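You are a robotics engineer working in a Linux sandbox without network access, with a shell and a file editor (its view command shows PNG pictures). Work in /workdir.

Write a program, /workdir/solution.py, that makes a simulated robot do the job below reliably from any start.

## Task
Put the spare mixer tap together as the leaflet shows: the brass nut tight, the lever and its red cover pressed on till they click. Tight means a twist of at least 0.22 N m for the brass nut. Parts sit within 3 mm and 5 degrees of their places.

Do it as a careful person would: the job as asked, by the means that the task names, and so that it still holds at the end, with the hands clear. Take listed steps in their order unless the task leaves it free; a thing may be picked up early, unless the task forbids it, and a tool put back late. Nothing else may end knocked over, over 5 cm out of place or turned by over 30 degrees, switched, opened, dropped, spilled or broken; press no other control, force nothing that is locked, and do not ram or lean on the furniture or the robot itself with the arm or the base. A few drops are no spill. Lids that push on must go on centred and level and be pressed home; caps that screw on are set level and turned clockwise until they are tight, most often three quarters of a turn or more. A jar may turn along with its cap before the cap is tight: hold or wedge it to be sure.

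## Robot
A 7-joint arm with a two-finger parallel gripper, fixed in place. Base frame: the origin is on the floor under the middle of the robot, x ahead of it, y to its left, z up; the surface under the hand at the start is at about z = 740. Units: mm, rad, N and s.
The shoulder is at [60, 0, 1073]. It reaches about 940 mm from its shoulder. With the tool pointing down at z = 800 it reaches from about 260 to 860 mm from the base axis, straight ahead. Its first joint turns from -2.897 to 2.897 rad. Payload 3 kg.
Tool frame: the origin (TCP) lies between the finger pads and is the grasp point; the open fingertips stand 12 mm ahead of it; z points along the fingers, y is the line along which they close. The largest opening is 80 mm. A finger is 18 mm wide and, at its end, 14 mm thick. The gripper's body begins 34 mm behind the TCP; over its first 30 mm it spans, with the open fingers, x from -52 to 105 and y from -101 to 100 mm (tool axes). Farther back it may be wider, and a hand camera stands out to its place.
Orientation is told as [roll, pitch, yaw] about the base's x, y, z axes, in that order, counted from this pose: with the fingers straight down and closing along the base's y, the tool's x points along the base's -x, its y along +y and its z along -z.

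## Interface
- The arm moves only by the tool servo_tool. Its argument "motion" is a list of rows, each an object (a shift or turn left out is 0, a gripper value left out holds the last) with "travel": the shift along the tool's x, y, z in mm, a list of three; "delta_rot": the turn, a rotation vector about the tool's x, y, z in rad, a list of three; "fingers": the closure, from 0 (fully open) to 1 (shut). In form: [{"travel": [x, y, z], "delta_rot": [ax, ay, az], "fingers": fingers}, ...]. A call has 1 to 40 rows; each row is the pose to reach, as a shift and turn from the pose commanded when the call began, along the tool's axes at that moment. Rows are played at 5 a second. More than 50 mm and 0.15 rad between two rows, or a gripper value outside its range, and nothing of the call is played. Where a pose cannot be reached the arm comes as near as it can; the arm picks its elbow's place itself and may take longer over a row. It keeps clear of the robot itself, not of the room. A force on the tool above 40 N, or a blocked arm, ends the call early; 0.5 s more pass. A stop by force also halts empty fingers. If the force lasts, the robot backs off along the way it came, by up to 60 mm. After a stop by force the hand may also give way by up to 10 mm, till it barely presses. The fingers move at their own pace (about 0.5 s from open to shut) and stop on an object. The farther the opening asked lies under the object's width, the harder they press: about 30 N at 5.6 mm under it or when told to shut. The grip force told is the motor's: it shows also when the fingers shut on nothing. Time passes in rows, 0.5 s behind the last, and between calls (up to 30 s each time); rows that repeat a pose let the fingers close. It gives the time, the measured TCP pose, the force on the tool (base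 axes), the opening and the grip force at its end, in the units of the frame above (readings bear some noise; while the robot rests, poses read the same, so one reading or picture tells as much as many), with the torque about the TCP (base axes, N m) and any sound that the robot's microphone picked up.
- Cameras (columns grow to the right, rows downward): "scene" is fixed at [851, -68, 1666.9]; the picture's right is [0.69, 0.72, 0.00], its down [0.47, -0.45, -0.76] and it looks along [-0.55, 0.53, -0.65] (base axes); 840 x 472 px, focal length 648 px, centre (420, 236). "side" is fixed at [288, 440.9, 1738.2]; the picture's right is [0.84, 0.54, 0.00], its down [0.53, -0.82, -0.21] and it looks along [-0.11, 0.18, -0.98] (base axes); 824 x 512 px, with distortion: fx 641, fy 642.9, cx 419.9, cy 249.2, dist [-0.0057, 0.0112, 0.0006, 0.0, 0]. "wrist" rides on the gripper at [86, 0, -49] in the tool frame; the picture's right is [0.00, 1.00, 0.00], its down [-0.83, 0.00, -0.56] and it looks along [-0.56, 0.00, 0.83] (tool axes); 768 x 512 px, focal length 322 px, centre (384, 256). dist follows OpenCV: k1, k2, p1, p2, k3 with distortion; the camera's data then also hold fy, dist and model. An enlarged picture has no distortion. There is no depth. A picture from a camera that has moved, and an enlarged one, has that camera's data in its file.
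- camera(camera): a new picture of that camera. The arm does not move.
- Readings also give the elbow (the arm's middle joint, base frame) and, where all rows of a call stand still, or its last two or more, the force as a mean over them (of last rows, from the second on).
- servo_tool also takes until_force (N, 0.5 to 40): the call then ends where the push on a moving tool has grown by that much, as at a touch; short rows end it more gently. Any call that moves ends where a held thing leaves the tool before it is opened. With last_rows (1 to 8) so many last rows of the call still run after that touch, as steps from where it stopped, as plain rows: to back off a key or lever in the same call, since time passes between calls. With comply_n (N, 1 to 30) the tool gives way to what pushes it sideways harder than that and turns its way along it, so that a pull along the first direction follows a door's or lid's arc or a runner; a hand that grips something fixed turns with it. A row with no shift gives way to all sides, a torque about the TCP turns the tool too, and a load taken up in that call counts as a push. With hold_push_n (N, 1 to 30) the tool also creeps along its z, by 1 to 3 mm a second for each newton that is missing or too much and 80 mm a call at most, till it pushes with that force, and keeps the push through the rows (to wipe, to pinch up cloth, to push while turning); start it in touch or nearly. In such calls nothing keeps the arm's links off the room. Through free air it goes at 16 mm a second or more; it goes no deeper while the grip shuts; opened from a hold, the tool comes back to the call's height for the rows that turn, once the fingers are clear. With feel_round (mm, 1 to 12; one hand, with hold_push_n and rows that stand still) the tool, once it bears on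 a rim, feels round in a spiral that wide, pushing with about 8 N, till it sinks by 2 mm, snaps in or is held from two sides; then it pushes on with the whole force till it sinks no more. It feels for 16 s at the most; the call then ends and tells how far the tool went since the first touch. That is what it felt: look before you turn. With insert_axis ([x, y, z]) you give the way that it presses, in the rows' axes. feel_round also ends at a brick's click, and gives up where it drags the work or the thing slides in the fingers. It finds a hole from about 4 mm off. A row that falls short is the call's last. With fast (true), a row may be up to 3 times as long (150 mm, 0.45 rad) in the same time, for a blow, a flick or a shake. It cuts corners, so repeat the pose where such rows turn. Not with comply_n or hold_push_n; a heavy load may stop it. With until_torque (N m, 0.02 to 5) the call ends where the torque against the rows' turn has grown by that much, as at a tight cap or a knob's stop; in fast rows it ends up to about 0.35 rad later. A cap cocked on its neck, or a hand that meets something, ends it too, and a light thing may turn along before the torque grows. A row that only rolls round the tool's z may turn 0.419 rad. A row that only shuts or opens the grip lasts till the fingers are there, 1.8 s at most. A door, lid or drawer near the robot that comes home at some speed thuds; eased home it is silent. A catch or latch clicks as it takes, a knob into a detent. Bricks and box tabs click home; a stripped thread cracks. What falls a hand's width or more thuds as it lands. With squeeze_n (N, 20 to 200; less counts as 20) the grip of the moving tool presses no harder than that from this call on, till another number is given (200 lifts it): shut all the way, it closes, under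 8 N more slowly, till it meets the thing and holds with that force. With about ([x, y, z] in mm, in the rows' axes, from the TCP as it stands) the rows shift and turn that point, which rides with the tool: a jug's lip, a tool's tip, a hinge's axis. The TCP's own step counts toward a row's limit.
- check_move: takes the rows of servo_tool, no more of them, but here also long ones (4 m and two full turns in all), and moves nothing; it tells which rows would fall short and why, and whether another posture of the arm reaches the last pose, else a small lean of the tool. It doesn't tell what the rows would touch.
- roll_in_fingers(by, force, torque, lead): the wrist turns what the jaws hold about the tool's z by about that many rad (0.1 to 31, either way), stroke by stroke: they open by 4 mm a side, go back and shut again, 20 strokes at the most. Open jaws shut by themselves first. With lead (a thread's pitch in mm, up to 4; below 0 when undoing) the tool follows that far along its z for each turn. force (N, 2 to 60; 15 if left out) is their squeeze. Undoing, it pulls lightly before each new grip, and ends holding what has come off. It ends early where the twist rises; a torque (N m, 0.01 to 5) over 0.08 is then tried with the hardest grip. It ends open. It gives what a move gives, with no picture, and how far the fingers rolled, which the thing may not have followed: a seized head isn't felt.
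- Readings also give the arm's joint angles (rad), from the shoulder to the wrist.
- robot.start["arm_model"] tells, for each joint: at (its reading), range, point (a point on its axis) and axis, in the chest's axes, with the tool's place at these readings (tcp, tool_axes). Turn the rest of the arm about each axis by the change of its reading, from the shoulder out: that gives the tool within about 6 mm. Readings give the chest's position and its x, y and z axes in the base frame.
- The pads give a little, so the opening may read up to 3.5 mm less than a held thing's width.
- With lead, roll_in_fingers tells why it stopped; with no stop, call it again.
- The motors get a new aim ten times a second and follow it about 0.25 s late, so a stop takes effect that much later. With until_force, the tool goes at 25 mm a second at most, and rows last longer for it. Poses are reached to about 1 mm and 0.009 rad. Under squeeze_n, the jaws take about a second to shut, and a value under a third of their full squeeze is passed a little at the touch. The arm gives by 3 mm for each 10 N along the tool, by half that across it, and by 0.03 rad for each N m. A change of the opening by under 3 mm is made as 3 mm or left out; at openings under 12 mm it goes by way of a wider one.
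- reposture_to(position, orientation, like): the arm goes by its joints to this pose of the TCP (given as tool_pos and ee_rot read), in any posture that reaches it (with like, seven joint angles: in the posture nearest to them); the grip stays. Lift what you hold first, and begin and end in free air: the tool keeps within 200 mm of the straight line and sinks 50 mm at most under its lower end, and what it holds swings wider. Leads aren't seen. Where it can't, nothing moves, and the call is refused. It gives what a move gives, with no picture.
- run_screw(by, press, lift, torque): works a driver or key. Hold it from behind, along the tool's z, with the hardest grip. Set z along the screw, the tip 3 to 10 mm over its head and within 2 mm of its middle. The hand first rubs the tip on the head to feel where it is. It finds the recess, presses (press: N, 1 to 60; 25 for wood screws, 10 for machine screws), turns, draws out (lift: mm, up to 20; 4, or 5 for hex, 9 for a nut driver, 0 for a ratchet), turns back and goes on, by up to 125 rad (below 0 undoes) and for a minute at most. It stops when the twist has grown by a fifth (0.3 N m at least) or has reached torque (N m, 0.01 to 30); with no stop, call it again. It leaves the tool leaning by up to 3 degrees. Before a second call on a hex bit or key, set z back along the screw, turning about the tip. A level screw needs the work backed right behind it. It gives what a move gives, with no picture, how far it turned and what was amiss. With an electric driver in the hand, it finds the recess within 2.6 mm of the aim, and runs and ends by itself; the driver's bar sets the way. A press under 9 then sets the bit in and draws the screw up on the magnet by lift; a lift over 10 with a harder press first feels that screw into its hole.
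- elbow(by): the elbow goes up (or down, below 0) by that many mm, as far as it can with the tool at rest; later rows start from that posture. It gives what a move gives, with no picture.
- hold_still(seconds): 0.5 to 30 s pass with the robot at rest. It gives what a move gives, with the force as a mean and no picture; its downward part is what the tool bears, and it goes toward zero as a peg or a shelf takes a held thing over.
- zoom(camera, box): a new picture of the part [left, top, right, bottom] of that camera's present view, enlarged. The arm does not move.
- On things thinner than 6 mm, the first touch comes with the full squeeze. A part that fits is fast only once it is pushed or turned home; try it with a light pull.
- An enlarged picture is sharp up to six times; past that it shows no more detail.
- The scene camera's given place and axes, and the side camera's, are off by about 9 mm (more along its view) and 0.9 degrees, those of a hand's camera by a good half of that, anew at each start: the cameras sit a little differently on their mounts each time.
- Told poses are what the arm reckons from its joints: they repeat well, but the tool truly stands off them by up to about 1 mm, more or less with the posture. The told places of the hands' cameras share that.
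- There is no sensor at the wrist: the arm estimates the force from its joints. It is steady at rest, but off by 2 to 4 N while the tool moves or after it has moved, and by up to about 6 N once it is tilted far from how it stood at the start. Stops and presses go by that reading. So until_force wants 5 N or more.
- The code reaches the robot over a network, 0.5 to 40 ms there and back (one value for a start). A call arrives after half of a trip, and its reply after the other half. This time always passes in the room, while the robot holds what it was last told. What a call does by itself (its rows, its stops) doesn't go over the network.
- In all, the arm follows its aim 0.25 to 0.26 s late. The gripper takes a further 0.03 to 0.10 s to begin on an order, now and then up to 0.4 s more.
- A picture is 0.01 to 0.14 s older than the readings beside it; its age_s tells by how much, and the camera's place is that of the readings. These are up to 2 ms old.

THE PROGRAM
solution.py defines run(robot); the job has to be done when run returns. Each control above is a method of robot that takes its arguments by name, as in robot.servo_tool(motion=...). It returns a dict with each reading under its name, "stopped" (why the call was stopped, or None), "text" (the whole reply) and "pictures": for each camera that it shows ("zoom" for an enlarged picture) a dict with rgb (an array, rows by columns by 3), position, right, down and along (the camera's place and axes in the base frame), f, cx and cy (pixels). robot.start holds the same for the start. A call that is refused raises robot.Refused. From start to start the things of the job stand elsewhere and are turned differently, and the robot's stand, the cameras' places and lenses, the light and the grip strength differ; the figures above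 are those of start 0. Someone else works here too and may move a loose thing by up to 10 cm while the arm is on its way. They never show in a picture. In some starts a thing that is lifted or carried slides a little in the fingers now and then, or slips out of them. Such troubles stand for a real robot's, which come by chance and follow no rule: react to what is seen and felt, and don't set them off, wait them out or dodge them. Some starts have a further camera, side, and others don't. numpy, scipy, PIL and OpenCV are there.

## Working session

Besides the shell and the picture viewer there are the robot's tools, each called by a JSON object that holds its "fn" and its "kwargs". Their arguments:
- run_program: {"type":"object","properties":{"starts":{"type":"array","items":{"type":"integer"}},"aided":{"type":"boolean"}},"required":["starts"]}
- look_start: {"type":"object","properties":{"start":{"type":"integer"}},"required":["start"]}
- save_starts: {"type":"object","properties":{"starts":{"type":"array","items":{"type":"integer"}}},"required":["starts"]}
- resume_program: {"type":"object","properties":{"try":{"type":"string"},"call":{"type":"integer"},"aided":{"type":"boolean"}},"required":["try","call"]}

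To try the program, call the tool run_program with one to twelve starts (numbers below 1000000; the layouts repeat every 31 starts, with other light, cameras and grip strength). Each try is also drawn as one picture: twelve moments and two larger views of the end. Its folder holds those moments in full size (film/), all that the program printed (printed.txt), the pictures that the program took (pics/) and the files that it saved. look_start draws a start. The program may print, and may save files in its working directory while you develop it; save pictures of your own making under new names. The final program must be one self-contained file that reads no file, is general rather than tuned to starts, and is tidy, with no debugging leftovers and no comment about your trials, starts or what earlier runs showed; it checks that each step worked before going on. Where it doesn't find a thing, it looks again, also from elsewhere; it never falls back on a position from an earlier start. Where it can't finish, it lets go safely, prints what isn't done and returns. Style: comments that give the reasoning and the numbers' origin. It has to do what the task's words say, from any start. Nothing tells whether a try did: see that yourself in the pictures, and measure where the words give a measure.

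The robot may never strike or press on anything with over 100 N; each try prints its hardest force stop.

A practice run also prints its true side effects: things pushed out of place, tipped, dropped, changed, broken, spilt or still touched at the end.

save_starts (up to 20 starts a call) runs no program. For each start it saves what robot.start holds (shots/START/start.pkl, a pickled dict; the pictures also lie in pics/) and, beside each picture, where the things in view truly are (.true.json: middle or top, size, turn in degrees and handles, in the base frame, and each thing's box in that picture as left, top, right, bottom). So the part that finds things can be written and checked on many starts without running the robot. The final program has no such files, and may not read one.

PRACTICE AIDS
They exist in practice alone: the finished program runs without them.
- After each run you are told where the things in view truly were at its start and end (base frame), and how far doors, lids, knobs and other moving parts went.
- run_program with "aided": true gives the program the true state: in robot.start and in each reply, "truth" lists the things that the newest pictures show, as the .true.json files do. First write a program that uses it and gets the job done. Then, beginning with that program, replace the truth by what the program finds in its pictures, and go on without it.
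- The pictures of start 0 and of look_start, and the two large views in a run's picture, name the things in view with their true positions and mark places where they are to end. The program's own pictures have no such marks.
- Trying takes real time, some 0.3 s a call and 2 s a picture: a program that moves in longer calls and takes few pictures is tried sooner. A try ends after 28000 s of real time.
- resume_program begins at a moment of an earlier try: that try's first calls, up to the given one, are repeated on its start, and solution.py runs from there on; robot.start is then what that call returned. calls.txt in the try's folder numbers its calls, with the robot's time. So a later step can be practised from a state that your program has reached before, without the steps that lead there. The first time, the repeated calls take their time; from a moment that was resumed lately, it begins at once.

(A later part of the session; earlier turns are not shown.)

```bash
cd /workdir && ls && wc -l src/*.py && cat mk.sh && cat src/h_job.py
```

```text
__pycache__
bak
cal.pkl
cases
cs.py
data.pkl
dev.py
ed.py
exp
h.py
he0.npy
he9.npy
lg.sh
m8.pkl
marg.py
mk.sh
mkcal.py
mkdata.py
mkfinal.py
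mont.py
pics
refine.py
runs
shots
solution.py
src
start0
t1.py
t10.py
t11.py
t12.py
t13.py
t14.py
t15.py
t16.py
t17.py
t18.py
t19.py
t2.py
t20.py
t21.py
t22.py
t23.py
t24.py
t25.py
t26.py
t27.py
t28.py
t29.py
t3.py
t30.py
t31.py
t32.py
t33.py
t34.py
t35.py
t36.py
t37.py
t38.py
t39.py
t4.py
t40.py
t41.py
t42.py
t43.py
t44.py
t45.py
t46.py
t47.py
t48.py
t49.py
t5.py
t50.py
t51.py
t52.py
t53.py
t54.py
t55.py
t56.py
t57.py
t58.py
t59.py
t6.py
t60.py
t61.py
t62.py
t63.py
t64.py
t65.py
t66.py
t67.py
t68.py
t69.py
t7.py
t70.py
t71.py
t72.py
t73.py
t74.py
t75.py
t76.py
t77.py
t78.py
t79.py
t8.py
t80.py
t81.py
t82.py
t83.py
t84.py
t85.py
t86.py
t87.py
t88.py
t9.py
tab.py
   120 src/a_base.py
   254 src/b_shapes.py
   299 src/c_vision.py
    24 src/d_find0.py
   172 src/e_arm.py
   379 src/f_find.py
   321 src/g_plan.py
   569 src/h_job.py
  2138 total
cat src/[a-h]_*.py exp/spy.py exp/dev.py > solution.py; python -c "import ast;ast.parse(open('solution.py').read())"


# ----------------------------------------------------------------------------------------------- the job

TOUCH = 6.0         # the force reading is off by up to 4 N while the arm moves
# Where the hand camera stands for a survey: bearing from the tap's, distance from the shoulder and, to see the
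# bench's near edge, a swing to the side.
SURVEYS = (((0.49, 520), (0.35, 350), (0, 350), (0, 560), (-0.35, 350), (-0.49, 520)),
           ((0.62, 380), (0.25, 600), (0.4, 270, -1.5), (0, 270), (-0.4, 270, 1.5), (-0.25, 600), (-0.66, 380)))
DROPPED = 3         # the first three rings fall the last of their way; the spout drives them home
CLICKING = ('lever', 'red cover')
FASTENED = ('brass nut',) + CLICKING
# How far askew spout and lever may stay. These angles move their middles by 1.5 mm, half of what the task allows.
SLACK = {'spout': 0.02, 'lever': 0.04}


class Job:
    def __init__(self, robot):
        self.robot, self.arm = robot, Arm(robot)
        self.bench = None
        self.step = 0
        self.part = self.grasp = self.held = None       # what the hand carries; `held` is its pose in the tool frame
        self.unseen = []        # the parts that the last search didn't find
        self.pending = None     # the step's part once it has left the hand, and whether it was mounted or lost

    @property
    def seat(self):
        """Where the present step's part belongs."""
        return self.bench.tap.shifted(Z * SEATS[self.step])

    # Looking

    def overlook(self, towards, radius, swing=0.0):
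        """Stands the hand 340 over the bench, which is above everything on it. The camera is 86 before the TCP."""
        outward = level(min(towards, LEFTMOST - 0.15))
        self.travel(hand_pose(SHOULDER * X + outward * (radius + 86) + Z * (TABLE + 340), swing), 80)

    def survey_pictures(self, towards, stands):
        pictures = []
        for angle, *stand in stands[::1 if wrap(bearing(self.arm.tool.t) - towards) > 0 else -1]:
            self.overlook(towards + angle, *stand)
            pictures.append(self.arm.picture((106, 0, 661, 370)))       # the box leaves out the fingers
        return pictures

    def examine(self, part, guess):
        """Tells from two sides how a part lies that may have fallen."""
        middle, views = guess(part.shape.middle), []
        radius = np.clip(np.linalg.norm((middle - SHOULDER)[:2]) - 170, 270, 600)
        for side in (-130, 130):
            self.overlook(bearing(middle) + side / radius, radius, -np.sign(side) * (radius == 270))
            views.append(self.arm.look_at(guess(part.shape.points), 25))
        self.bench.tell_way_up(part, guess, views)

    def find_tap(self):
        """Finds the tap's body, the hand camera's true place and then the parts."""
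        arm, scene = self.arm, self.robot.start['pictures']['scene']
        arm.leave_mast()
        guesses = post_candidates([View(scene, bench_colour([scene]))], (0, 0), 900)[:2]
        for towards in [bearing(g) for g in guesses] + [bearing(arm.tool.t) + angle for angle in (-0.6, 0.6)]:
            pictures = self.survey_pictures(towards, SURVEYS[0])
            arm.bench = bench_colour(pictures)
            views = [View(p, arm.bench, MOUNT) for p in pictures]
            for post in post_candidates(views, SHOULDER + level(towards) * 600, 350)[:2]:
                if self.measure_tap(post):
                    return self.take_stock(pictures)
        raise Trouble("the tap's body wasn't found")

    def measure_tap(self, post):
        arm = self.arm
        for swings, opening in (((-1.6, 0, 1.6), 56), ((2.6, 0.8, -1.0), 40)):
            views = []
            for swing in swings:
                self.travel(hand_pose(post + Z * 175, swing), 80)
                views.append(arm.look_at(post + np.vstack([ring(12) * 60, ring(12) * 22 + Z * POST_TOP]), 8))
            arm.grip(opening)
            fingers = arm.look((160, 310, 608, 512))
            mount, tap, quality = calibrate(views, fingers, standing(post, plate_yaw(views, post)))
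            print('TAP', tap.t, tap.yaw, quality, (MOUNT.inv() @ mount).t)  #DBG
            if quality > 0.55:      # a true match finds 0.7 of the edges or more, a false one about 0.35
                arm.mount, self.bench = mount, Bench(tap)
                return True
        return False

    def search(self):
        """Surveys the bench afresh; if a part doesn't show, from a second set of places too."""
        pictures = []
        for part in self.bench.parts:
            part.lost |= part.pose is None
        for stands in SURVEYS:
            pictures += self.survey_pictures(bearing(self.bench.tap.t), stands)
            self.take_stock(pictures)
            self.unseen = self.bench.missing()
            if not self.unseen:
                return

    def take_stock(self, pictures):
        for part in self.bench.survey([View(p, self.arm.bench, self.arm.mount) for p in pictures]):
            if part.lost and part.pose is not None and not self.bench.on_tap(part):
                guess, part.pose = part.pose, None
                self.examine(part, guess)

    def look_again(self, part):
        """Measures a part from close by, just before it is taken."""
        view = self.arm.look_at(part.pose(part.shape.points), 15)
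        tipped = part.pose.tilt > 0.06 or part.name == 'spout' or self.bench.on_tap(part)
        spread = [3, 3, 1.5, 0.05, 0.04, 0.04] if tipped else [4, 4, 0.4, 0, 0, 0.06 * (not part.round)]
        others = self.bench.things([part])
        pose, edges = fit([view], part.shape, part.pose, spread, turn(Z * part.pose.yaw), 10, others)
        colours = colour_match([view], part.shape, pose, others)
        print('AGAIN', part.name, pose.t, pose.t - part.pose.t, turn_of(pose.R @ part.pose.R.T), round(edges, 2), colours)  #DBG
        # An upright part shows 0.8 of its colour or more. Chrome on its side mirrors mostly bench, and shows half.
        if not plain_match(edges, colours, 0.35 if part.pose.tilt > 0.5 else 0.7):
            part.pose = None
            raise Trouble(f"the {part.name} isn't where it was")
        moved, part.pose = apart(part.shape, pose, part.pose), pose
        self.bench.rest(part)
        if moved > 7:
            raise Trouble(f'the {part.name} lies {moved:.0f} mm from where it was')

    def look_in_hand(self):
        """Measures how the part sits in the fingers. It can slide along the pads and turn between them."""
        arm, part = self.arm, self.part
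        guess = arm.tool @ self.held
        view = arm.look_at(guess(part.shape.points[part.shape.points[:, 0] > -90]), 12)
        sag = 0.06 if part.recipe.holds[0].offset else 0.008
        for spread, reach in (([1.5, 0.3, 1.2, sag, 0.05, 0.02], 6), ([5, 0.6, 5, 2 * sag, 0.2, 0.08], 15)):
            pose, edges = fit([view], part.shape, guess, spread, arm.tool.R, reach)
            print('HELD', part.name, (pose.t - guess.t) @ arm.tool.R, turn_of(pose.R @ guess.R.T) @ arm.tool.R * 57.3, round(edges, 2))  #DBG
            if edges > 0.55:
                self.held = arm.tool.inv() @ pose
                return
        raise Trouble(f"the {part.name} doesn't show in the fingers as it should")

    def look_on_tap(self, part, from_here):
        """Looks for the step's part on the tap and notes its pose, or None. True if it sits in its seat."""
        arm, tap, seat, others = self.arm, self.bench.tap, self.seat, self.bench.things([part])
        highest = max(part.recipe.entry, SEATS[self.step])
        both = np.vstack([pose(part.shape.points) for pose in (seat, tap.shifted(Z * (highest + 3)))])

        def match(views, guess, spread, reach):
            pose, edges = fit(views, part.shape, guess, spread + [0.06 * (not part.round)], tap.R, reach, others)
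            colours = colour_match(views, part.shape, pose, others)
            print('SEAT', part.name, len(views), pose.t - seat.t, turn_of(pose.R @ seat.R.T) * 57.3, round(edges, 2), colours)  #DBG
            sunk = pose.t[2] < seat.t[2] - 2.2        # then the edges are those of the part below
            return (edges if plain_match(edges, colours) and not sunk else 0), pose

        def seated(views, guesses, spread, reach):
            quality, pose = max((match(views, guess, spread, reach) for guess in guesses), key=lambda m: m[0])
            part.pose = pose if quality else None
            turned = 0 if part.round else abs(wrap(pose.yaw - seat.yaw))        # up to 0.15 it can be lined up
            return quality > 0 and pose.tilt < 0.07 and turned < 0.15 and np.linalg.norm(pose.t - seat.t) < 2.2

        # Straight sides match at any height. So where the hand felt it stop short, that guess competes.
        short = part.pose is not None and 2.5 < part.pose.t[2] - seat.t[2] < 12
        home = [seat] + [part.pose] * bool(short), [0.5, 0.5, 1.0, 0.015, 0.015], 4 if part.round else 8
        if from_here and seated([arm.look_at(seat(part.shape.points), 12)], *home):
            return True
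        views = []
        for swing in (-0.9, 0.9):
            self.travel(hand_pose(tap.t + Z * (highest + 88), swing), 80)
            views.append(arm.look_at(both, 12))
        if seated(views, *home):
            return True
        on_the_way = [tap.shifted(Z * height) for height in np.arange(highest, SEATS[self.step], -7)]
        if part.round:      # it may also hang askew on what should have guided it
            on_the_way += [Pose(turn(0.7 * way), tap.t + Z * (part.recipe.entry - 3)) for way in ring(8)]
        return part.pose is None and seated(views, on_the_way, [2.5, 2.5, 3.5, 0.12, 0.12], 10)

    # Moving

    def holding(self):
        """The pads give by up to 3.5 mm."""
        squeezing = self.arm.reply['gripper_force'] > 10
        return squeezing and max(2.0, self.grasp.width - 5) < self.arm.opening < self.grasp.width + 4

    def check_hold(self):
        if self.part is not None and not self.holding():
            raise Trouble(f'the {self.part.name} slipped in the fingers')

    def safe_height(self, goal):
        """The lowest height at which hand and load pass over everything on the way to a pose."""
        start = self.arm.tool
        if self.bench is None:
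            return max(start.t[2], goal.t[2])
        points, lowest = np.vstack([finger_points(opening)[::3] for opening in (20, 80)]), TABLE
        if self.part is not None:
            points = np.vstack([points, self.held(self.part.shape.points[::3])])
        elif np.linalg.norm((goal.t - start.t)[:2]) > 30:
            lowest = TABLE + 130        # over any loose thing, also one that was moved unseen
        relief = self.bench.relief([self.part] if self.part else [])
        flat = [p.at_height(0) for p in (start, goal)]
        return max(lowest, *(14 - relief.gap(np.vstack([p(points), hand_points(p)]), 14)
                             for p in flat[:1] + poses_between(*flat, 20, 0.12)))

    def cross(self, goal, opening):
        """Goes up, across and down to a pose in free air. True if the arm gets there."""
        arm, safe, corners = self.arm, self.safe_height(goal), []
        for end in (arm.tool, goal):
            # Far out the arm doesn't reach the height of the way's other end. Then the way slants.
            heights = np.arange(max(arm.tool.t[2], goal.t[2]), safe, -10)
            height = next((h for h in heights if reachable(end.at_height(h))), safe)
            corners += [end.at_height(height)] * int(height > end.t[2] + 1)
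        arm.go(*corners, goal, stride=42 if self.part is None else 30, opening=opening)
        self.check_hold()
        if arm.stopped:
            raise Trouble('the hand met something on its way')
        there = np.linalg.norm(goal.t - arm.tool.t) < 8 and np.linalg.norm(turn_of(goal.R @ arm.tool.R.T)) < 0.04
        arm.raise_elbow(always=not there)
        return there

    def travel(self, goal, opening=None):
        """A joint may come to its end on the way. Then the arm tries again, at last by way of an easy posture."""
        if self.cross(goal, opening) or self.cross(goal, opening):
            return
        self.cross(hand_pose(SHOULDER * X + level(bearing(goal.t)) * 520 + Z * (TABLE + 200), swing_of(goal)), opening)
        if not self.cross(goal, opening):
            raise Trouble("the arm doesn't get to where it has to")

    def approach(self, goal, stride=5.0, force=TOUCH):
        """Goes straight to a pose, slowly, till it is there or touches. Gives the way that is left.

        Joint friction now and then passes for a light touch, so a stop far from the pose counts only if it repeats.
        """
        left = np.inf
        while True:
            self.arm.go(goal, stride=stride, spin=0.05, until_force=force)
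            self.check_hold()
            before, left = left, float(np.linalg.norm(goal.t - self.arm.tool.t))
            if force > TOUCH or left < 4.5 or before - left < 2.5:
                return left

    def take(self, part, grasp):
        arm = self.arm
        part.failed.append(part.pose @ grasp.tool)
        self.travel(part.failed[-1] @ Pose(t=Z * -HOVER), grasp.opening)
        self.look_again(part)
        tool = part.pose @ grasp.tool
        arm.go(tool @ Pose(t=Z * -45), stride=8)
        self.grasp, amiss = grasp, 'met something on their way to'
        if self.approach(tool @ Pose(t=Z * -3)) < 3:
            arm.settle(tool, 0.6, until_force=TOUCH)
            for _ in range(2):
                if arm.stopped or arm.force[2] > 4:     # fingertips that rest on something would scrape as they shut
                    arm.shift(Z * 1.5)
                arm.grip(0, squeeze_n=60)       # under a limit the jaws shut slowly
                if not arm.stopped:
                    break
            if grasp.rough:
                self.grasp = grasp._replace(width=arm.opening)
            amiss = None if self.holding() else "didn't get hold of"
< truncated lines 378-405 >
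...1.5 and not self.arm.stopped:
            self.approach(tool.shifted(Z * -3), stride=1.2)     # the bench is hard, and a stop comes 0.25 s late
        pose = self.arm.tool @ self.held
        self.arm.shift(Z * 1.5)         # takes the touch's force off, so that the fingertips don't scrape as they open
        # Unless it stands, or is the spout laid on its side, it may roll or topple and has to be looked for again.
        lies_still = part.name == 'spout' and abs(pose.tilt - np.pi / 2) < 0.25
        self.let_go(part.settled(pose) if part.tipped(pose) < 0.35 else pose if lies_still else None)

    def put_aside(self):
        """Empties the hand after some trouble. What is still between the fingers is set down on a bare place."""
        arm, part = self.arm, self.part
        if part is None:
            return
        if arm.opening > 2:
            relief = self.bench.relief([part])
            self.grasp = Grasp(self.held.inv(), arm.opening, min(80, arm.opening + 16))
            spots = free_spots(relief, arm.tool.t, self.bench.tap)
            place = next(places(part, self.grasp, arm.tool.R @ self.held.R, spots, TURNS - bearing(arm.tool.t), relief),
                         None)
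            try:
                if place is not None:
                    return self.set_down(place)
            except Trouble:
                pass
            if arm.opening > 2:
                arm.go(arm.tool.at_height(TABLE + 10), stride=5, until_force=TOUCH)
        if part.name == LEAFLET[self.step] and np.linalg.norm((arm.tool.t - self.bench.tap.t)[:2]) < 90:
            self.pending = part, False
        self.let_go()

    # Mounting

    def tool_for(self, height):
        """The tool pose that has the held part upright over the post, its bottom at this height."""
        pose = self.bench.tap.shifted(Z * height)
        if self.part.round:
            R = self.arm.tool.R @ self.held.R
            pose = Pose(turn_onto(R[:, 2], Z) @ R, pose.t)
        return pose @ self.held.inv()

    def height_of_part(self):
        return (self.arm.tool @ self.held).t[2] - self.bench.tap.t[2]

    def lower_on(self):
        """Lowers the held part on to the tap till it is home or as far as the hand can follow it."""
        arm, part, recipe = self.arm, self.part, self.part.recipe
        self.travel(at_tap(part, self.grasp, self.bench.tap, recipe.over + 14))
        end, arm.clicked = max(recipe.release, SEATS[self.step] - 3), False
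        # The finger inside the seal lands on the post's top about when the seal is on, so only a look will tell.
        entered = recipe.entry + (1.2 if recipe.holds[0].offset else -2.5)
        for attempt in range(4):
            self.look_in_hand()
            if angle_between(self.held.axis, -Z) > 0.25:
                raise Trouble(f'the {part.name} has turned in the fingers')
            arm.settle(self.tool_for(recipe.over + 5), 1.0)
            if recipe.entry < recipe.over:
                self.approach(self.tool_for(recipe.entry + 4))
            if self.height_of_part() < recipe.entry + 8:
                arm.settle(self.tool_for(recipe.entry + 3))
                self.approach(self.tool_for(max(end, recipe.entry - 7)), stride=1.5)
            if attempt > 1 and self.height_of_part() > entered:
                arm.play([arm.tool] * 2, hold_push_n=8, feel_round=2.5)
                self.check_hold()
            print('ENTRY', part.name, self.height_of_part(), arm.force)  #DBG
            if self.height_of_part() < entered:
                # A part that rubs, or that meets a ring which hangs on the post, needs a firmer push.
                for force in (TOUCH, 15):
                    if self.height_of_part() > max(end, SEATS[self.step]) + (0 if force == TOUCH else 5.5) + 1:
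                        self.approach(self.tool_for(end), stride=4 if force == TOUCH else 2, force=force)
                print('DOWN', part.name, self.height_of_part(), arm.force)  #DBG
                return
            arm.go(self.tool_for(recipe.over + 10), stride=4)
        raise Trouble(f"the {part.name} doesn't go on")

    def push_down(self, ring_pose):
        """Frees a ring that has cocked on the post: the fingers straddle the post and press the ring's high side."""
        post = self.bench.tap.t
        swing = wrap(2 * (heading(ring_pose.axis) + np.pi / 2 - bearing(post))) / 2
        above = hand_pose(post + Z * (POST_TOP + 20), swing)
        self.travel(above.shifted(Z * 15), 46)
        self.arm.settle(above, 0.6)
        self.approach(above.shifted(Z * -50), stride=3, force=10)       # till the hand's face is 4 over the post
        self.arm.go(above.shifted(Z * 40), stride=10)

    def centre_on_nut(self, height):
        """Opens the fingers, turns them back and stands the hand true over the post."""
        arm = self.arm
        arm.grip(self.grasp.opening)
        arm.unwind()
        arm.raise_elbow()
        arm.settle(hand_pose(self.bench.tap.t + Z * (height + self.part.recipe.heights[0]), swing_of(arm.tool)), 0.6)

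    def twist_nut(self):
        """One stroke with the hardest grip. Gives the twist that the nut held against it, in N m.

        Joint friction scatters the readings by 0.07 N m, so many are taken, the first with open fingers for a zero.
        The pads slip in jerks, and the nut keeps the twist of their peaks: hence the upper quartile.
        """
        arm = self.arm
        self.centre_on_nut(SEATS[self.step])
        zero = np.mean(arm.wind(8))
        arm.grip(0, squeeze_n=200)
        torques = arm.wind(20)
        twist = np.percentile(torques, 75) - zero
        arm.grip(self.grasp.opening)
        print('TWIST', twist, zero, torques)  #DBG
        return twist

    def tighten(self):
        """Screws the nut down its three turns of 1.5 pitch, and proves the twist with some room over 0.22 N m."""
        arm, rolled, stiff = self.arm, 0.0, False
        if np.linalg.norm(self.held.t[:2]) > 1.2:
            self.centre_on_nut(self.height_of_part())
        while rolled < 30 and not stiff:
            if rolled:
                self.centre_on_nut(SEATS[self.step] + max(0, 18 - rolled) * 1.5 / (2 * np.pi))
            arm.note(self.robot.roll_in_fingers(by=max(4, 18 - rolled), force=20, torque=0.3, lead=1.5))
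            rolled += max(1, arm.reply['fingers rolled'])
            stiff = 'twist' in str(arm.stopped)
            if stiff and rolled < 10:       # it sits askew on the thread
                arm.note(self.robot.roll_in_fingers(by=-rolled - 3, force=20, lead=-1.5))
                self.centre_on_nut(self.height_of_part())
                self.let_go(arm.tool @ self.held)
                raise Trouble('the brass nut jams on its thread')
        # A weak grip slips at little over 0.3 N m; then the roll's stop at that twist stands as the proof.
        if not any(self.twist_nut() > 0.28 for _ in range(4)) and not stiff:
            self.let_go(self.seat)
            raise Stuck("the brass nut doesn't get tight")

    def swivel(self, part, goal):
        """Pinches spout or lever, which centres it between the fingers, and turns it on the tap to a pose."""
        arm, pinch = self.arm, PINCHES[part.name]
        self.travel((part.pose @ pinch.tool).shifted(Z * HOVER), pinch.opening)
        if self.approach(part.pose @ pinch.tool) < 3:
            arm.grip(0, squeeze_n=20)
        pinched, angle = abs(arm.opening - pinch.width) < 4, wrap(goal.yaw - part.pose.yaw)
        if pinched and abs(angle) > SLACK[part.name]:
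            if arm.play([pose @ pinch.tool for pose in swung(part.pose, angle)], until_force=20):
                arm.settle(goal @ pinch.tool, 0.6, until_force=20)
            part.pose = standing(goal.t, heading(goal.t - arm.tool.t))
            print('PINCH swing', angle, wrap(goal.yaw - part.pose.yaw), arm.force)  #DBG
        arm.grip(50 if pinched else 80)
        arm.shift(Z * HOVER, stride=15)
        print('PINCH', part.name, pinched)  #DBG
        if not pinched or abs(wrap(goal.yaw - part.pose.yaw)) > SLACK[part.name]:
            raise Trouble(f"the {part.name} doesn't swivel to its place")

    def line_up(self, part):
        """Pinches a spout or lever that stands askew into line. True if it had to."""
        askew = part.pose is None or abs(wrap(part.pose.yaw - self.seat.yaw)) > SLACK[part.name]
        part.pose = self.seat
        if askew:
            self.swivel(part, self.seat)
        return askew

    def press_top(self, part):
        """Presses on a part with the shut fingertips, a little harder than the 30 N that a push fit may take."""
        arm, tap = self.arm, self.bench.tap
        top = part.shape.points[part.shape.points[:, 0] > -10, 2].max() + SEATS[self.step]
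        over = hand_pose(tap.t + Z * (top + 12))
        self.travel(over.shifted(Z * 20), 0)
        arm.settle(over.shifted(Z * 8), 0.6)
        arm.go(over.shifted(Z * -22), stride=1.2, until_force=33)       # the arm gives 1 mm for about 2 N
        arm.go(over.shifted(Z * HOVER), stride=10)

    def mount(self):
        arm, part = self.arm, self.part
        self.lower_on()
        if part.name == 'brass nut':
            self.tighten()
        for force in (15, 21, 28) if part.name in CLICKING else ():
            if not arm.clicked:
                arm.shift(Z * -18, stride=1, until_force=force)
        self.let_go(self.bench.tap.shifted(Z * max(self.height_of_part(), SEATS[self.step])))
        self.pending = part, True

    # The steps

    def next_move(self):
        """The part to take, its grasp, and the pose to set it down in or None to mount it."""
        bench, name = self.bench, LEAFLET[self.step]
        for part in bench.parts:
            if bench.on_tap(part) and not part.fitted:
                relief = bench.relief([part])
                grasp = next(mounting_grasps(part, relief, bench.tap), None)
                plan = (grasp, None) if grasp else plan_move(part, relief, relief, bench.tap)
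                if plan is None:
                    raise Stuck(f"the {part.name} hangs on the tap where the fingers can't take it")
                return (part, *plan)
        if bench.missing() == self.unseen and name not in self.unseen:
            try:
                return plan_step(bench, self.step)
            except Stuck:
                pass                # things may have been moved since they were seen
        self.search()
        if name in self.unseen:
            raise Stuck(f"the {name} wasn't found")
        try:
            return plan_step(bench, self.step)
        except Stuck:
            swing = plan_swing(bench, self.step)
            if swing is None:
                raise
        self.swivel(bench.spout, swing[0])
        return swing[1]

    def clicked_home(self, part):
        """Sees to it that lever or cover has clicked. A weak grip can't push that hard, and a pinch may undo it."""
        if part.name == 'lever':
            self.look_on_tap(part, False)
        if part.name == 'lever' and self.line_up(part) or not self.arm.clicked:
            self.press_top(part)
        if not self.arm.clicked:
            self.look_on_tap(part, False)       # so that it is taken afresh from where it is
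        return self.arm.clicked

    def in_place(self, part, mounted):
        """Whether the step's part is in place, now that the hand has let it go on the tap or has lost it there."""
        if mounted and part.name in FASTENED:
            return part.name not in CLICKING or self.clicked_home(part)       # the nut's twist has told
        seated = self.look_on_tap(part, mounted)
        shown = part.pose
        if mounted and shown is None and part.recipe.entry - part.recipe.release > 20:
            seated = True       # the hand took it too far down its guide to come off, and it doesn't hang on the way
        elif mounted != (shown is not None):
            # It was only felt going on, or it is only seen there. It counts as on if it lies nowhere else.
            part.pose = None
            self.search()
            if part.pose is not None:
                return False
            self.unseen.remove(part.name)
            part.pose, seated = shown, seated or mounted
        cocked = not seated and self.step < DROPPED and self.bench.on_tap(part) and part.pose.tilt < 0.35
        if cocked and 72 < part.pose.t[2] - TABLE < POST_TOP:
            self.push_down(part.pose)
            seated = self.look_on_tap(part, True)
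            if part.pose is None:
                return True
        if seated and part.name == 'spout':
            self.line_up(part)
        if seated:
            return part.name not in FASTENED
        # A ring that hangs out of the fingers' reach is driven home by the spout.
        return self.step < DROPPED and part.pose is not None and part.pose.t[2] < TABLE + 76

    def do_step(self):
        """Works at the present step till its part is in place."""
        troubles, tap, spout = 0, self.bench.tap, self.bench.spout
        for _ in range(30):
            try:
                self.put_aside()
                if spout.fitted and abs(wrap(spout.pose.yaw - tap.yaw)) > SLACK['spout']:      # it was swung aside
                    self.swivel(spout, standing(spout.pose.t, tap.yaw))
                done = self.pending and self.in_place(*self.pending)
                pending, self.pending = self.pending, None
                if done:
                    pending[0].fitted, pending[0].pose = True, self.seat
                    return
                part, grasp, place = self.next_move()
                print('=====', self.step, part.name, 'mount' if place is None else place.t, grasp.tool.t, grasp.opening)  #DBG
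                self.take(part, grasp)
                if place is None:
                    self.mount()
                else:
                    self.set_down(place)
            except Trouble as trouble:
                print('TROUBLE', trouble)  #DBG
                troubles += 1
                if troubles == 12:
                    raise
        raise Stuck(f"the {LEAFLET[self.step]} doesn't come to sit in its place")

    def stand_clear(self):
        """Leaves the hand empty, open and well over the bench."""
        try:
            self.put_aside()
            self.arm.shift(Z * max(0.0, TABLE + 340 - self.arm.tool.t[2]), stride=20)
        except (Trouble, self.robot.Refused) as trouble:
            print(f"The hand isn't clear: {trouble}.")


def run(robot):
    job = Job(robot)
    try:
        job.find_tap()
        for job.step in range(len(LEAFLET)):
            job.do_step()
        print('The tap is put together.')
    except Exception as trouble:        # whatever the cause, the hand still has to let go safely
        if not isinstance(trouble, (Trouble, Stuck)): import traceback; print('Error', traceback.format_exc())  #DBG
        print(f'Stopped: {trouble}. Not done: {", ".join(LEAFLET[job.step:])}.')
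    job.stand_clear()
```

```bash
cd /workdir && sed -n 225,275p src/h_job.py; cat src/g_plan.py
```

```text
        while True:
            self.arm.go(goal, stride=stride, spin=0.05, until_force=force)
            self.check_hold()
            before, left = left, float(np.linalg.norm(goal.t - self.arm.tool.t))
            if force > TOUCH or left < 4.5 or before - left < 2.5:
                return left

    def take(self, part, grasp):
        arm = self.arm
        part.failed.append(part.pose @ grasp.tool)
        self.travel(part.failed[-1] @ Pose(t=Z * -HOVER), grasp.opening)
        self.look_again(part)
        tool = part.pose @ grasp.tool
        arm.go(tool @ Pose(t=Z * -45), stride=8)
        self.grasp, amiss = grasp, 'met something on their way to'
        if self.approach(tool @ Pose(t=Z * -3)) < 3:
            arm.settle(tool, 0.6, until_force=TOUCH)
            for _ in range(2):
                if arm.stopped or arm.force[2] > 4:     # fingertips that rest on something would scrape as they shut
                    arm.shift(Z * 1.5)
                arm.grip(0, squeeze_n=60)       # under a limit the jaws shut slowly
                if not arm.stopped:
                    break
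            if grasp.rough:
                self.grasp = grasp._replace(width=arm.opening)
            amiss = None if self.holding() else "didn't get hold of"
        if amiss:
            self.let_go()
            part.pose = part.pose if self.bench.on_tap(part) else None
            raise Trouble(f'the fingers {amiss} the {part.name}')
        self.part, self.held, part.failed = part, grasp.tool.inv(), []
        self.held.t[[0, 2]] = arm.tool.inv()(part.pose.t)[[0, 2]]       # the fingers centre it only along their line
        arm.shift(Z * 16, stride=5, until_force=20)
        self.check_hold()
        if arm.stopped:
            self.let_go(part.pose)
            raise Trouble(f"the {part.name} doesn't come free")

    def let_go(self, pose=None):
        """Opens the fingers and draws the hand back along its axis; `pose` is where a held part is left."""
        arm = self.arm
        opening = max(self.grasp.opening, arm.opening + 6 * (self.part is not None))
        arm.grip(opening)
        if arm.stopped:
            arm.shift(Z * 2)
            arm.grip(opening)
        if self.part is not None:
            self.part.pose, self.part = pose, None
        arm.go(arm.tool @ Pose(t=Z * -HOVER), stride=15)

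    def set_down(self, pose):


# ---------------------------------------------------------------------------------------------- planning

HOVER = 60.0        # the hand takes its last look from this far back along its axis
# The gripper's body within the span that the task gives: a slim housing and the cameras across it. The wrist
# behind it was measured with the scene camera.
HOUSING = (Block((-33, -101, -160), (33, 101, -34), 'white'), Block((-52, -21, -105), (105, 21, -34), 'black'))
WRIST = Turned([(0, -260), (66, -260), (66, -150), (47, -150), (47, -100), (0, -100)], 'white')
HAND = np.vstack([solid.skin(10)[0] for solid in HOUSING] + [WRIST.skin(14)[0]])
# The forearm's end round the wrist joint, with x along the arm. It is 116 thick and bulges out to the left.
FOREARM = np.vstack([rod((x, -65, z), (x, 135, z), 58, 'white').skin(16)[0] for x, z in ((0, 0), (-70, 20))])

# `tool` is the tool's pose in the part's frame; `opening` is how far the fingers stand open before they shut.
# A `rough` grasp only fetches the part out of a tight place, and the part may turn as the fingers shut.
Grasp = namedtuple('Grasp', 'tool width opening rough', defaults=(False,))
# Spout and lever swivel on the tap, and are pinched by their far ends to turn them.
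PINCHES = {'spout': Grasp(Pose(fingers_down(np.pi), (-160, 0, 84)), 19.6, 80),
           'lever': Grasp(Pose(fingers_down(np.pi), (-84, 0, 36)), 17.8, 80)}


def swung(pose, angle):
    """The poses on the way as a thing turns about its own axis."""
    return [pose @ Pose(turn(Z * a)) for a in np.linspace(0, angle, 16)]


@functools.lru_cache(None)
def finger_points(opening):
    return np.vstack([block.skin(4)[0] for block in finger_blocks(opening)])


def hand_points(tool):
    """Points on hand and forearm. The wrist joint's axis stands square to both, so it tilts as the tool leans aside."""
    wrist, out, _, dip = wrist_of(tool)
    left, across = np.cross(Z, out), np.cross(np.cos(dip) * out - np.sin(dip) * Z, tool.axis)
    tilt = turn_onto(left, across * np.sign(across @ left) + 0.05 * left)
    return np.vstack([tool(HAND), Pose(tilt @ turn(Z * heading(out)), wrist)(FOREARM)])


def hand_clears(relief, tool, grasp, margin):
    """Whether the hand can come to the tool pose along its axis and shut there, with a margin to the sides."""
    least = 0.2 + 2 * min(angle_between(tool.axis, -Z), 0.4)        # a leaning hand comes down less exactly
    if relief.gap(tool(finger_points(grasp.width)), 2) < least:
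        return False
    for back in (0, 12, 30, HOVER):
        pose = tool.shifted(-back * tool.axis)
        if relief.gap(pose(finger_points(grasp.opening)), 1 + margin // 3) < least:
            return False
        if relief.gap(hand_points(pose), margin) < 3:
            return False
    return True


def in_reach(tool):
    return reachable(tool) and reachable(tool.shifted(-HOVER * tool.axis))


def fits_hand(shape, grasp):
    """Whether the part itself leaves room for fingers and body."""
    fingers = finger_points(grasp.width + 6)
    if any(shape.holds(grasp.tool(fingers + shift)).any() for shift in (Z * 0.5, Z * -8, X * 1.5, X * -1.5)):
        return False
    return min(block.distance(grasp.tool.inv()(shape.points)).min() for block in HOUSING) > 3


def usable(part, ranked, relief, least):
    """Of (cost, grasp) pairs, those that the arm can do, the cheapest first.

    Little room adds to the cost, and so does a likeness to a grasp that has failed.
    """
    queue = [(cost, k, False) for k, (cost, _) in enumerate(ranked)]
    heapq.heapify(queue)
    while queue:
        cost, k, checked = heapq.heappop(queue)
        grasp = ranked[k][1]
        tool = part.pose @ grasp.tool
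        if checked:
            yield grasp
        elif hand_clears(relief, tool, grasp, least) and in_reach(tool) and fits_hand(part.shape, grasp):
            cost += sum(more for margin, more in ((8, 1.0), (18, 0.3)) if not hand_clears(relief, tool, grasp, margin))
            cost += 1.5 * sum(np.linalg.norm(f.t - tool.t) < 25 and np.linalg.norm(turn_of(f.R @ tool.R.T)) < 0.5
                              for f in part.failed)
            heapq.heappush(queue, (cost, k, True))


def openings(width):
    """(cost, opening): 8 mm of play for each finger, or 4 where room is short."""
    return (0, min(80, width + 16)), (0.35, width + 8)


def at_tap(part, grasp, tap, height):
    """The tool pose that has the part upright over the tap, with its bottom at a height."""
    if part.round:
        R = fingers_down(bearing(tap.t)) @ grasp.tool.R.T
        return Pose(turn_onto(R[:, 2], Z) @ R, tap.t + Z * height) @ grasp.tool
    return tap.shifted(Z * height) @ grasp.tool


def mounting_grasps(part, relief, tap):
    """Grasps from straight above the part, with which it can go on the tap."""
    if part.pose.tilt > 0.55:
        return
    hold, ranked = part.recipe.holds[0], []
    for yaw, (rank, height), (extra, opening) in itertools.product(
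            np.arange(-24, 24) * np.pi / 24, enumerate(part.recipe.heights), openings(hold.width)):
        R = fingers_down(yaw)
        grasp = Grasp(Pose(R, Z * height + hold.offset * R[:, 1]), hold.width, opening)
        cost = extra + 0.4 * rank + 0.06 * abs(swing_of(part.pose @ grasp.tool))
        if not part.round:
            # The fingers close across the pipe or handle, and that had best point away from the camera.
            cost += 2.5 * abs(np.sin(yaw)) + 0.25 * (np.cos(yaw) > 0)
            if abs(np.sin(yaw)) > 0.8 or not reachable(at_tap(part, grasp, tap, part.recipe.over)):
                continue
        ranked.append((cost, grasp))
    yield from usable(part, ranked, relief, 8)


def any_grasps(part):
    """(cost, grasp) for all grasps across one of the part's holds, with the tool leaning by up to 0.92 rad."""
    ranked = []
    for rank, hold in enumerate(part.recipe.holds):
        frame = turn_onto(Z, hold.axis)
        for yaw, pitch in itertools.product(np.arange(-24, 24) * np.pi / 24, repeat=2):
            R = frame @ fingers_down(yaw) @ turn(Y * pitch)
            lean = np.arccos(np.clip(-part.pose.R[2] @ R[:, 2], -1, 1))
            if lean > 0.92 or (hold.flat and abs(R[1, 1]) < 0.9):
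                continue
            if not any(reachable(part.pose @ Pose(R, hold.middle + end * hold.axis))
                       for end in (-hold.half, hold.half + 8)):
                continue
            # A pad spans 9 to each side and from -7 to 12 along the finger. A slanting axis runs out at its corner.
            # One across the fingers lies deeper, unless the thing is so thin that they would meet the bench.
            way = hold.axis @ R
            through = np.array([np.clip(12 * way[0] * np.sign(way[2]), -5, 5) * (abs(way[2]) > 0.3),
                                -hold.offset, 9 - (4 if hold.width > 19 else 1.5) * way[0] ** 2])
            line = np.arange(-20, 20.1, 0.5)
            on_pad = line[(abs(through + np.outer(line, way) - (0, through[1], 2.5)) < (8.5, 1, 9)).all(1)]
            for along in np.arange(-hold.half - 4, hold.half + 4, 1 + hold.half // 15):
                touch = 0.5 * (abs(along + on_pad) < hold.half).sum()
                if touch >= min(7, 0.9 * hold.half):
                    place = hold.middle + along * hold.axis - R @ through
                    cost = lean + 0.2 * rank + 0.05 * max(0, 14 - touch) + 0.004 * abs(along - 4)
                    ranked += [(cost + extra, Grasp(Pose(R, place), hold.width, opening))
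                               for extra, opening in openings(hold.width)]
    return ranked


def rough_grasps(part):
    """(cost, grasp) for grasps from all sides with the fingers level, by the part's middle or its upper wall."""
    points, ranked = part.pose(part.shape.points), []
    hub = part.pose(part.hub)
    middle, bottom, top = hub.mean(0), points[:, 2].min(), hub[:, 2].max()
    for yaw, lean, height in itertools.product(np.arange(-24, 24) * np.pi / 24, np.arange(-6, 7) * 0.15,
                                               {middle[2], max(middle[2], top - 9)}):
        R = fingers_down(yaw) @ turn(Y * lean)
        tool = Pose(R, (*middle[:2], height)) @ Pose(t=Z * -2.5)        # the pad's middle is 2.5 past the TCP
        tool.t[2] = max(tool.t[2], bottom + 1.8 + 12 * np.cos(lean) + 9 * abs(np.sin(lean)))
        x, y, z = tool.inv()(points).T
        passed, padded = y[(abs(x) < 12) & (z < 14)], y[(abs(x) < 8) & (abs(z - 2.5) < 9)]
        if len(padded) and 0.9 * np.ptp(passed) < np.ptp(padded) and np.ptp(passed) < 70:
            tool = part.pose.inv() @ tool @ Pose(t=Y * (passed.min() + passed.max()) / 2)
            skew = abs(np.sin(2 * angle_between(tool.R[:, 1], Z)))      # 0 across or along the part's axis
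            ranked += [(0.5 + abs(lean) + skew + extra, Grasp(tool, np.ptp(passed), opening))
                       for extra, opening in openings(np.ptp(passed))]
    return ranked


def free_spots(relief, near, tap):
    """Bare places on the bench within easy reach, the roomiest and nearest first."""
    spots = np.array([SHOULDER * [1, 1, 0] + level(bearing(tap.t) + angle) * radius + Z * TABLE
                      for angle in np.arange(-0.8, 0.6, 0.05) for radius in range(340, 660, 20)])
    spots = spots[(relief.room(spots) > 55) & (tap.inv()(spots)[:, 1] > Chart.CORNER[1])]
    cost = 0.15 * np.linalg.norm(spots - near, axis=1) - np.minimum(relief.room(spots), 130)
    chosen = []
    for spot in spots[np.argsort(cost)]:
        if all(np.linalg.norm(spot - c) > 55 for c in chosen):
            chosen.append(spot)
    return chosen[:14]


def set_upon(part, grasp, R, spot):
    """The pose with these axes that has the part's middle over a spot, as low as part, fingers and hand allow."""
    lowest = min((points @ R[2]).min() - gap for points, gap in (
        (part.shape.points, 0), (grasp.tool(finger_points(grasp.opening)), 1.1), (grasp.tool(HAND), 7)))
    return Pose(R, spot - R @ part.shape.middle * [1, 1, 0] - Z * lowest)


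def places(part, grasp, R, spots, turns, relief):
    """Poses in which the held part can be set down: R is turned by a spot's bearing and by one of `turns`."""
    for spot, yaw in itertools.product(spots, turns):
        pose = set_upon(part, grasp, turn(Z * (bearing(spot) + yaw)) @ R, spot)
        tool = pose @ grasp.tool
        if relief.room(pose(part.shape.points)).min() > 28 and hand_clears(relief, tool, grasp, 18) and in_reach(tool):
            yield pose


def plan_move(part, relief, later, tap, detour=True):
    """A move that gets a part nearer to being fit for mounting, as (grasp, pose to set it down in), or None.

    `later` is the relief as it will be when the part is needed. So near the bench the hand can tilt a part by
    some 1.4 rad, so one that lies upside down is first laid on its side. A part that can't be turned over where
    it lies takes a detour: it is carried into the open and laid so that the hand can lean in the arm's plane.
    """
    ranked, spots = any_grasps(part), free_spots(later, part.pose.t, tap)
    top, tipped = part.top(part.pose), part.tipped(part.pose)
    trial = copy.copy(part)

    def options(axes, fall, most):
        """Usable grasps, each with the part's axes(grasp) when it is let go at most `fall` over the bench."""
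        def gentle(grasp):
            return set_upon(part, grasp, axes(grasp), np.zeros(3))(part.shape.points)[:, 2].min() < fall

        steep = [(cost + 0.02 * np.ptp(part.shape.points[::9] @ axes(g)[2]), g)
                 for cost, g in ranked if axes(g)[2] @ g.tool.axis < -0.45]
        return [(g, axes(g)) for g in itertools.islice(filter(gentle, usable(part, steep, relief, 3)), most)]

    def ways(axes, fall):
        return ((grasp, pose) for grasp, R in options(axes, fall, 16)
                for pose in places(part, grasp, R, spots, TURNS - bearing(part.pose.t), later))

    # Let go at a tilt of over 1.8, a low part falls back. So the turn counts for more than a small drop.
    for fall, angle in itertools.product((12, 22, 32), (1.6, 1.48)) if tipped > 2.1 else []:
        for way in ways(lambda g: turn(unit(np.cross(Z, part.pose.R @ g.tool.axis)) * angle) @ part.pose.R, fall):
            return way
    # Set down short of upright, but well short of toppling, a part falls the rest of the way by itself.
    for short in np.arange(0, min(tipped, 0.7 * part.topples) + 0.001, 0.15) if tipped <= 2.1 else []:
        R = turn(unit(np.cross(top, Z)) * (tipped - short)) @ part.pose.R
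        for grasp, pose in ways(lambda g: R, 3.5 + 6 * short):
            trial.pose = part.settled(pose)
            if next(mounting_grasps(trial, later, tap), None):
                return grasp, pose
    if not detour or tipped < 0.5:
        return None
    lying = options(lambda g: part.pose.R, 3.5, 30)
    outward = np.array([0, 0.2, -0.2]) - heading(top if tipped <= 2.1 else part.pose.R[:, 1])
    for spot in [s for s in spots if np.linalg.norm(s[:2]) < 590][:6]:
        laid = ((g, pose) for g, R in lying for pose in places(part, g, R, [spot], outward, later))
        for grasp, trial.pose in itertools.islice(laid, 1):
            if plan_move(trial, later, later, tap, detour=False):
                return grasp, trial.pose
    return None


def plan_fetch(part, relief, later, tap):
    """A move that only gets a part out of a tight place into the open, as it lies; or None."""
    spots = free_spots(later, part.pose.t, tap)
    for grasp in itertools.islice(usable(part, any_grasps(part) + rough_grasps(part), relief, 3), 16):
        for pose in places(part, grasp, part.pose.R, spots, TURNS - bearing(part.pose.t), later):
            return grasp._replace(rough=True), pose
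    return None


def plan_step(bench, step, mount=True):
    """What to do next toward a step of the leaflet, as (part, grasp, pose to set it down in or None to mount it)."""
    tap = bench.tap
    stack = [(SHAPES[name], tap.shifted(Z * seat)) for name, seat in zip(LEAFLET, SEATS)]
    pipe = cKDTree(tap(SHAPES['spout'].points)[:, :2])
    loose = [p for p in bench.parts if not p.fitted and p.pose is not None]
    loose.sort(key=lambda p: pipe.query(p.pose.t[:2])[0])       # of the two slip rings, the one under the pipe first
    part = next(p for p in loose if p.name == LEAFLET[step])

    def later(thing, without=()):
        """The obstacles once the tap is built up to this thing."""
        return bench.relief([thing, *without], stack[:LEAFLET.index(thing.name, step)])

    def move(thing, without=(), planner=plan_move):
        return planner(thing, bench.relief([thing, *without]), later(thing), tap)

    def over(thing):
        return [p for p in bench.parts if p.lies_over(thing)]

    def shift(thing, waiting):
        """Moves the thing or else, first, what lies over it or keeps the hand from it."""
        for other in over(thing):
            if other.fitted or other in waiting:
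                raise Stuck(f'the {thing.name} lies under the {other.name}')
            return shift(other, waiting + [thing])
        near = [(cKDTree(p.pose(p.shape.points)).query(thing.pose.t)[0], k) for k, p in enumerate(loose)]
        near = [loose[k] for distance, k in sorted(near) if distance < 160 and loose[k] not in waiting + [thing]]
        for planner in (plan_move, plan_fetch):
            plan = move(thing, [], planner)
            if plan:
                return (thing, *plan)
            if near and move(thing, near, planner):
                return shift(next((p for p in near if move(thing, [p], planner)), near[0]), waiting + [thing])
        raise Stuck(f'the hand finds no way to take the {thing.name}')

    others = [p for p in loose if p is not part]
    for other in others:
        # On their way down the rings sweep 30 round the post, and above a height of 60 the fingers sweep 65.
        points = tap.inv()(other.pose(other.shape.points))
        if (np.linalg.norm(points[:, :2], axis=1) < np.where(points[:, 2] > 60, 70, 36)).any():
            return shift(other, [])
    grasp = next(mounting_grasps(part, bench.relief([part]), tap), None)
    if grasp is None or over(part) or not mount:
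        return shift(part, [])
    # What the growing tap would keep the hand from goes aside while the spout isn't on yet.
    for other in others if part.name == 'spout' else []:
        gone = [p for p in loose if LEAFLET.index(p.name, step) < LEAFLET.index(other.name, step)]
        if not next(mounting_grasps(other, later(other, gone), tap), None) and move(other):
            return shift(other, [])
    return part, grasp, None


def plan_swing(bench, step):
    """A move that gets the step's part out from under the tap's spout, with the pose to swing the spout to first."""
    spout, pinch = bench.spout, PINCHES['spout']
    home, relief = spout.pose, bench.relief([spout])
    pipe = spout.shape.points[spout.shape.points[:, 0] < -40]
    for angle in (0.6, -0.6, 1.0, -1.0) if spout.fitted else ():
        way = swung(home, angle)
        if all(in_reach(p @ pinch.tool) and hand_clears(relief, p @ pinch.tool, pinch, 8) and relief.gap(p(pipe), 4) > 4
               for p in way):
            spout.pose = way[-1]
            try:
                return spout.pose, plan_step(bench, step, mount=False)
            except Stuck:
                continue
            finally:
                spout.pose = home
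    return None
```

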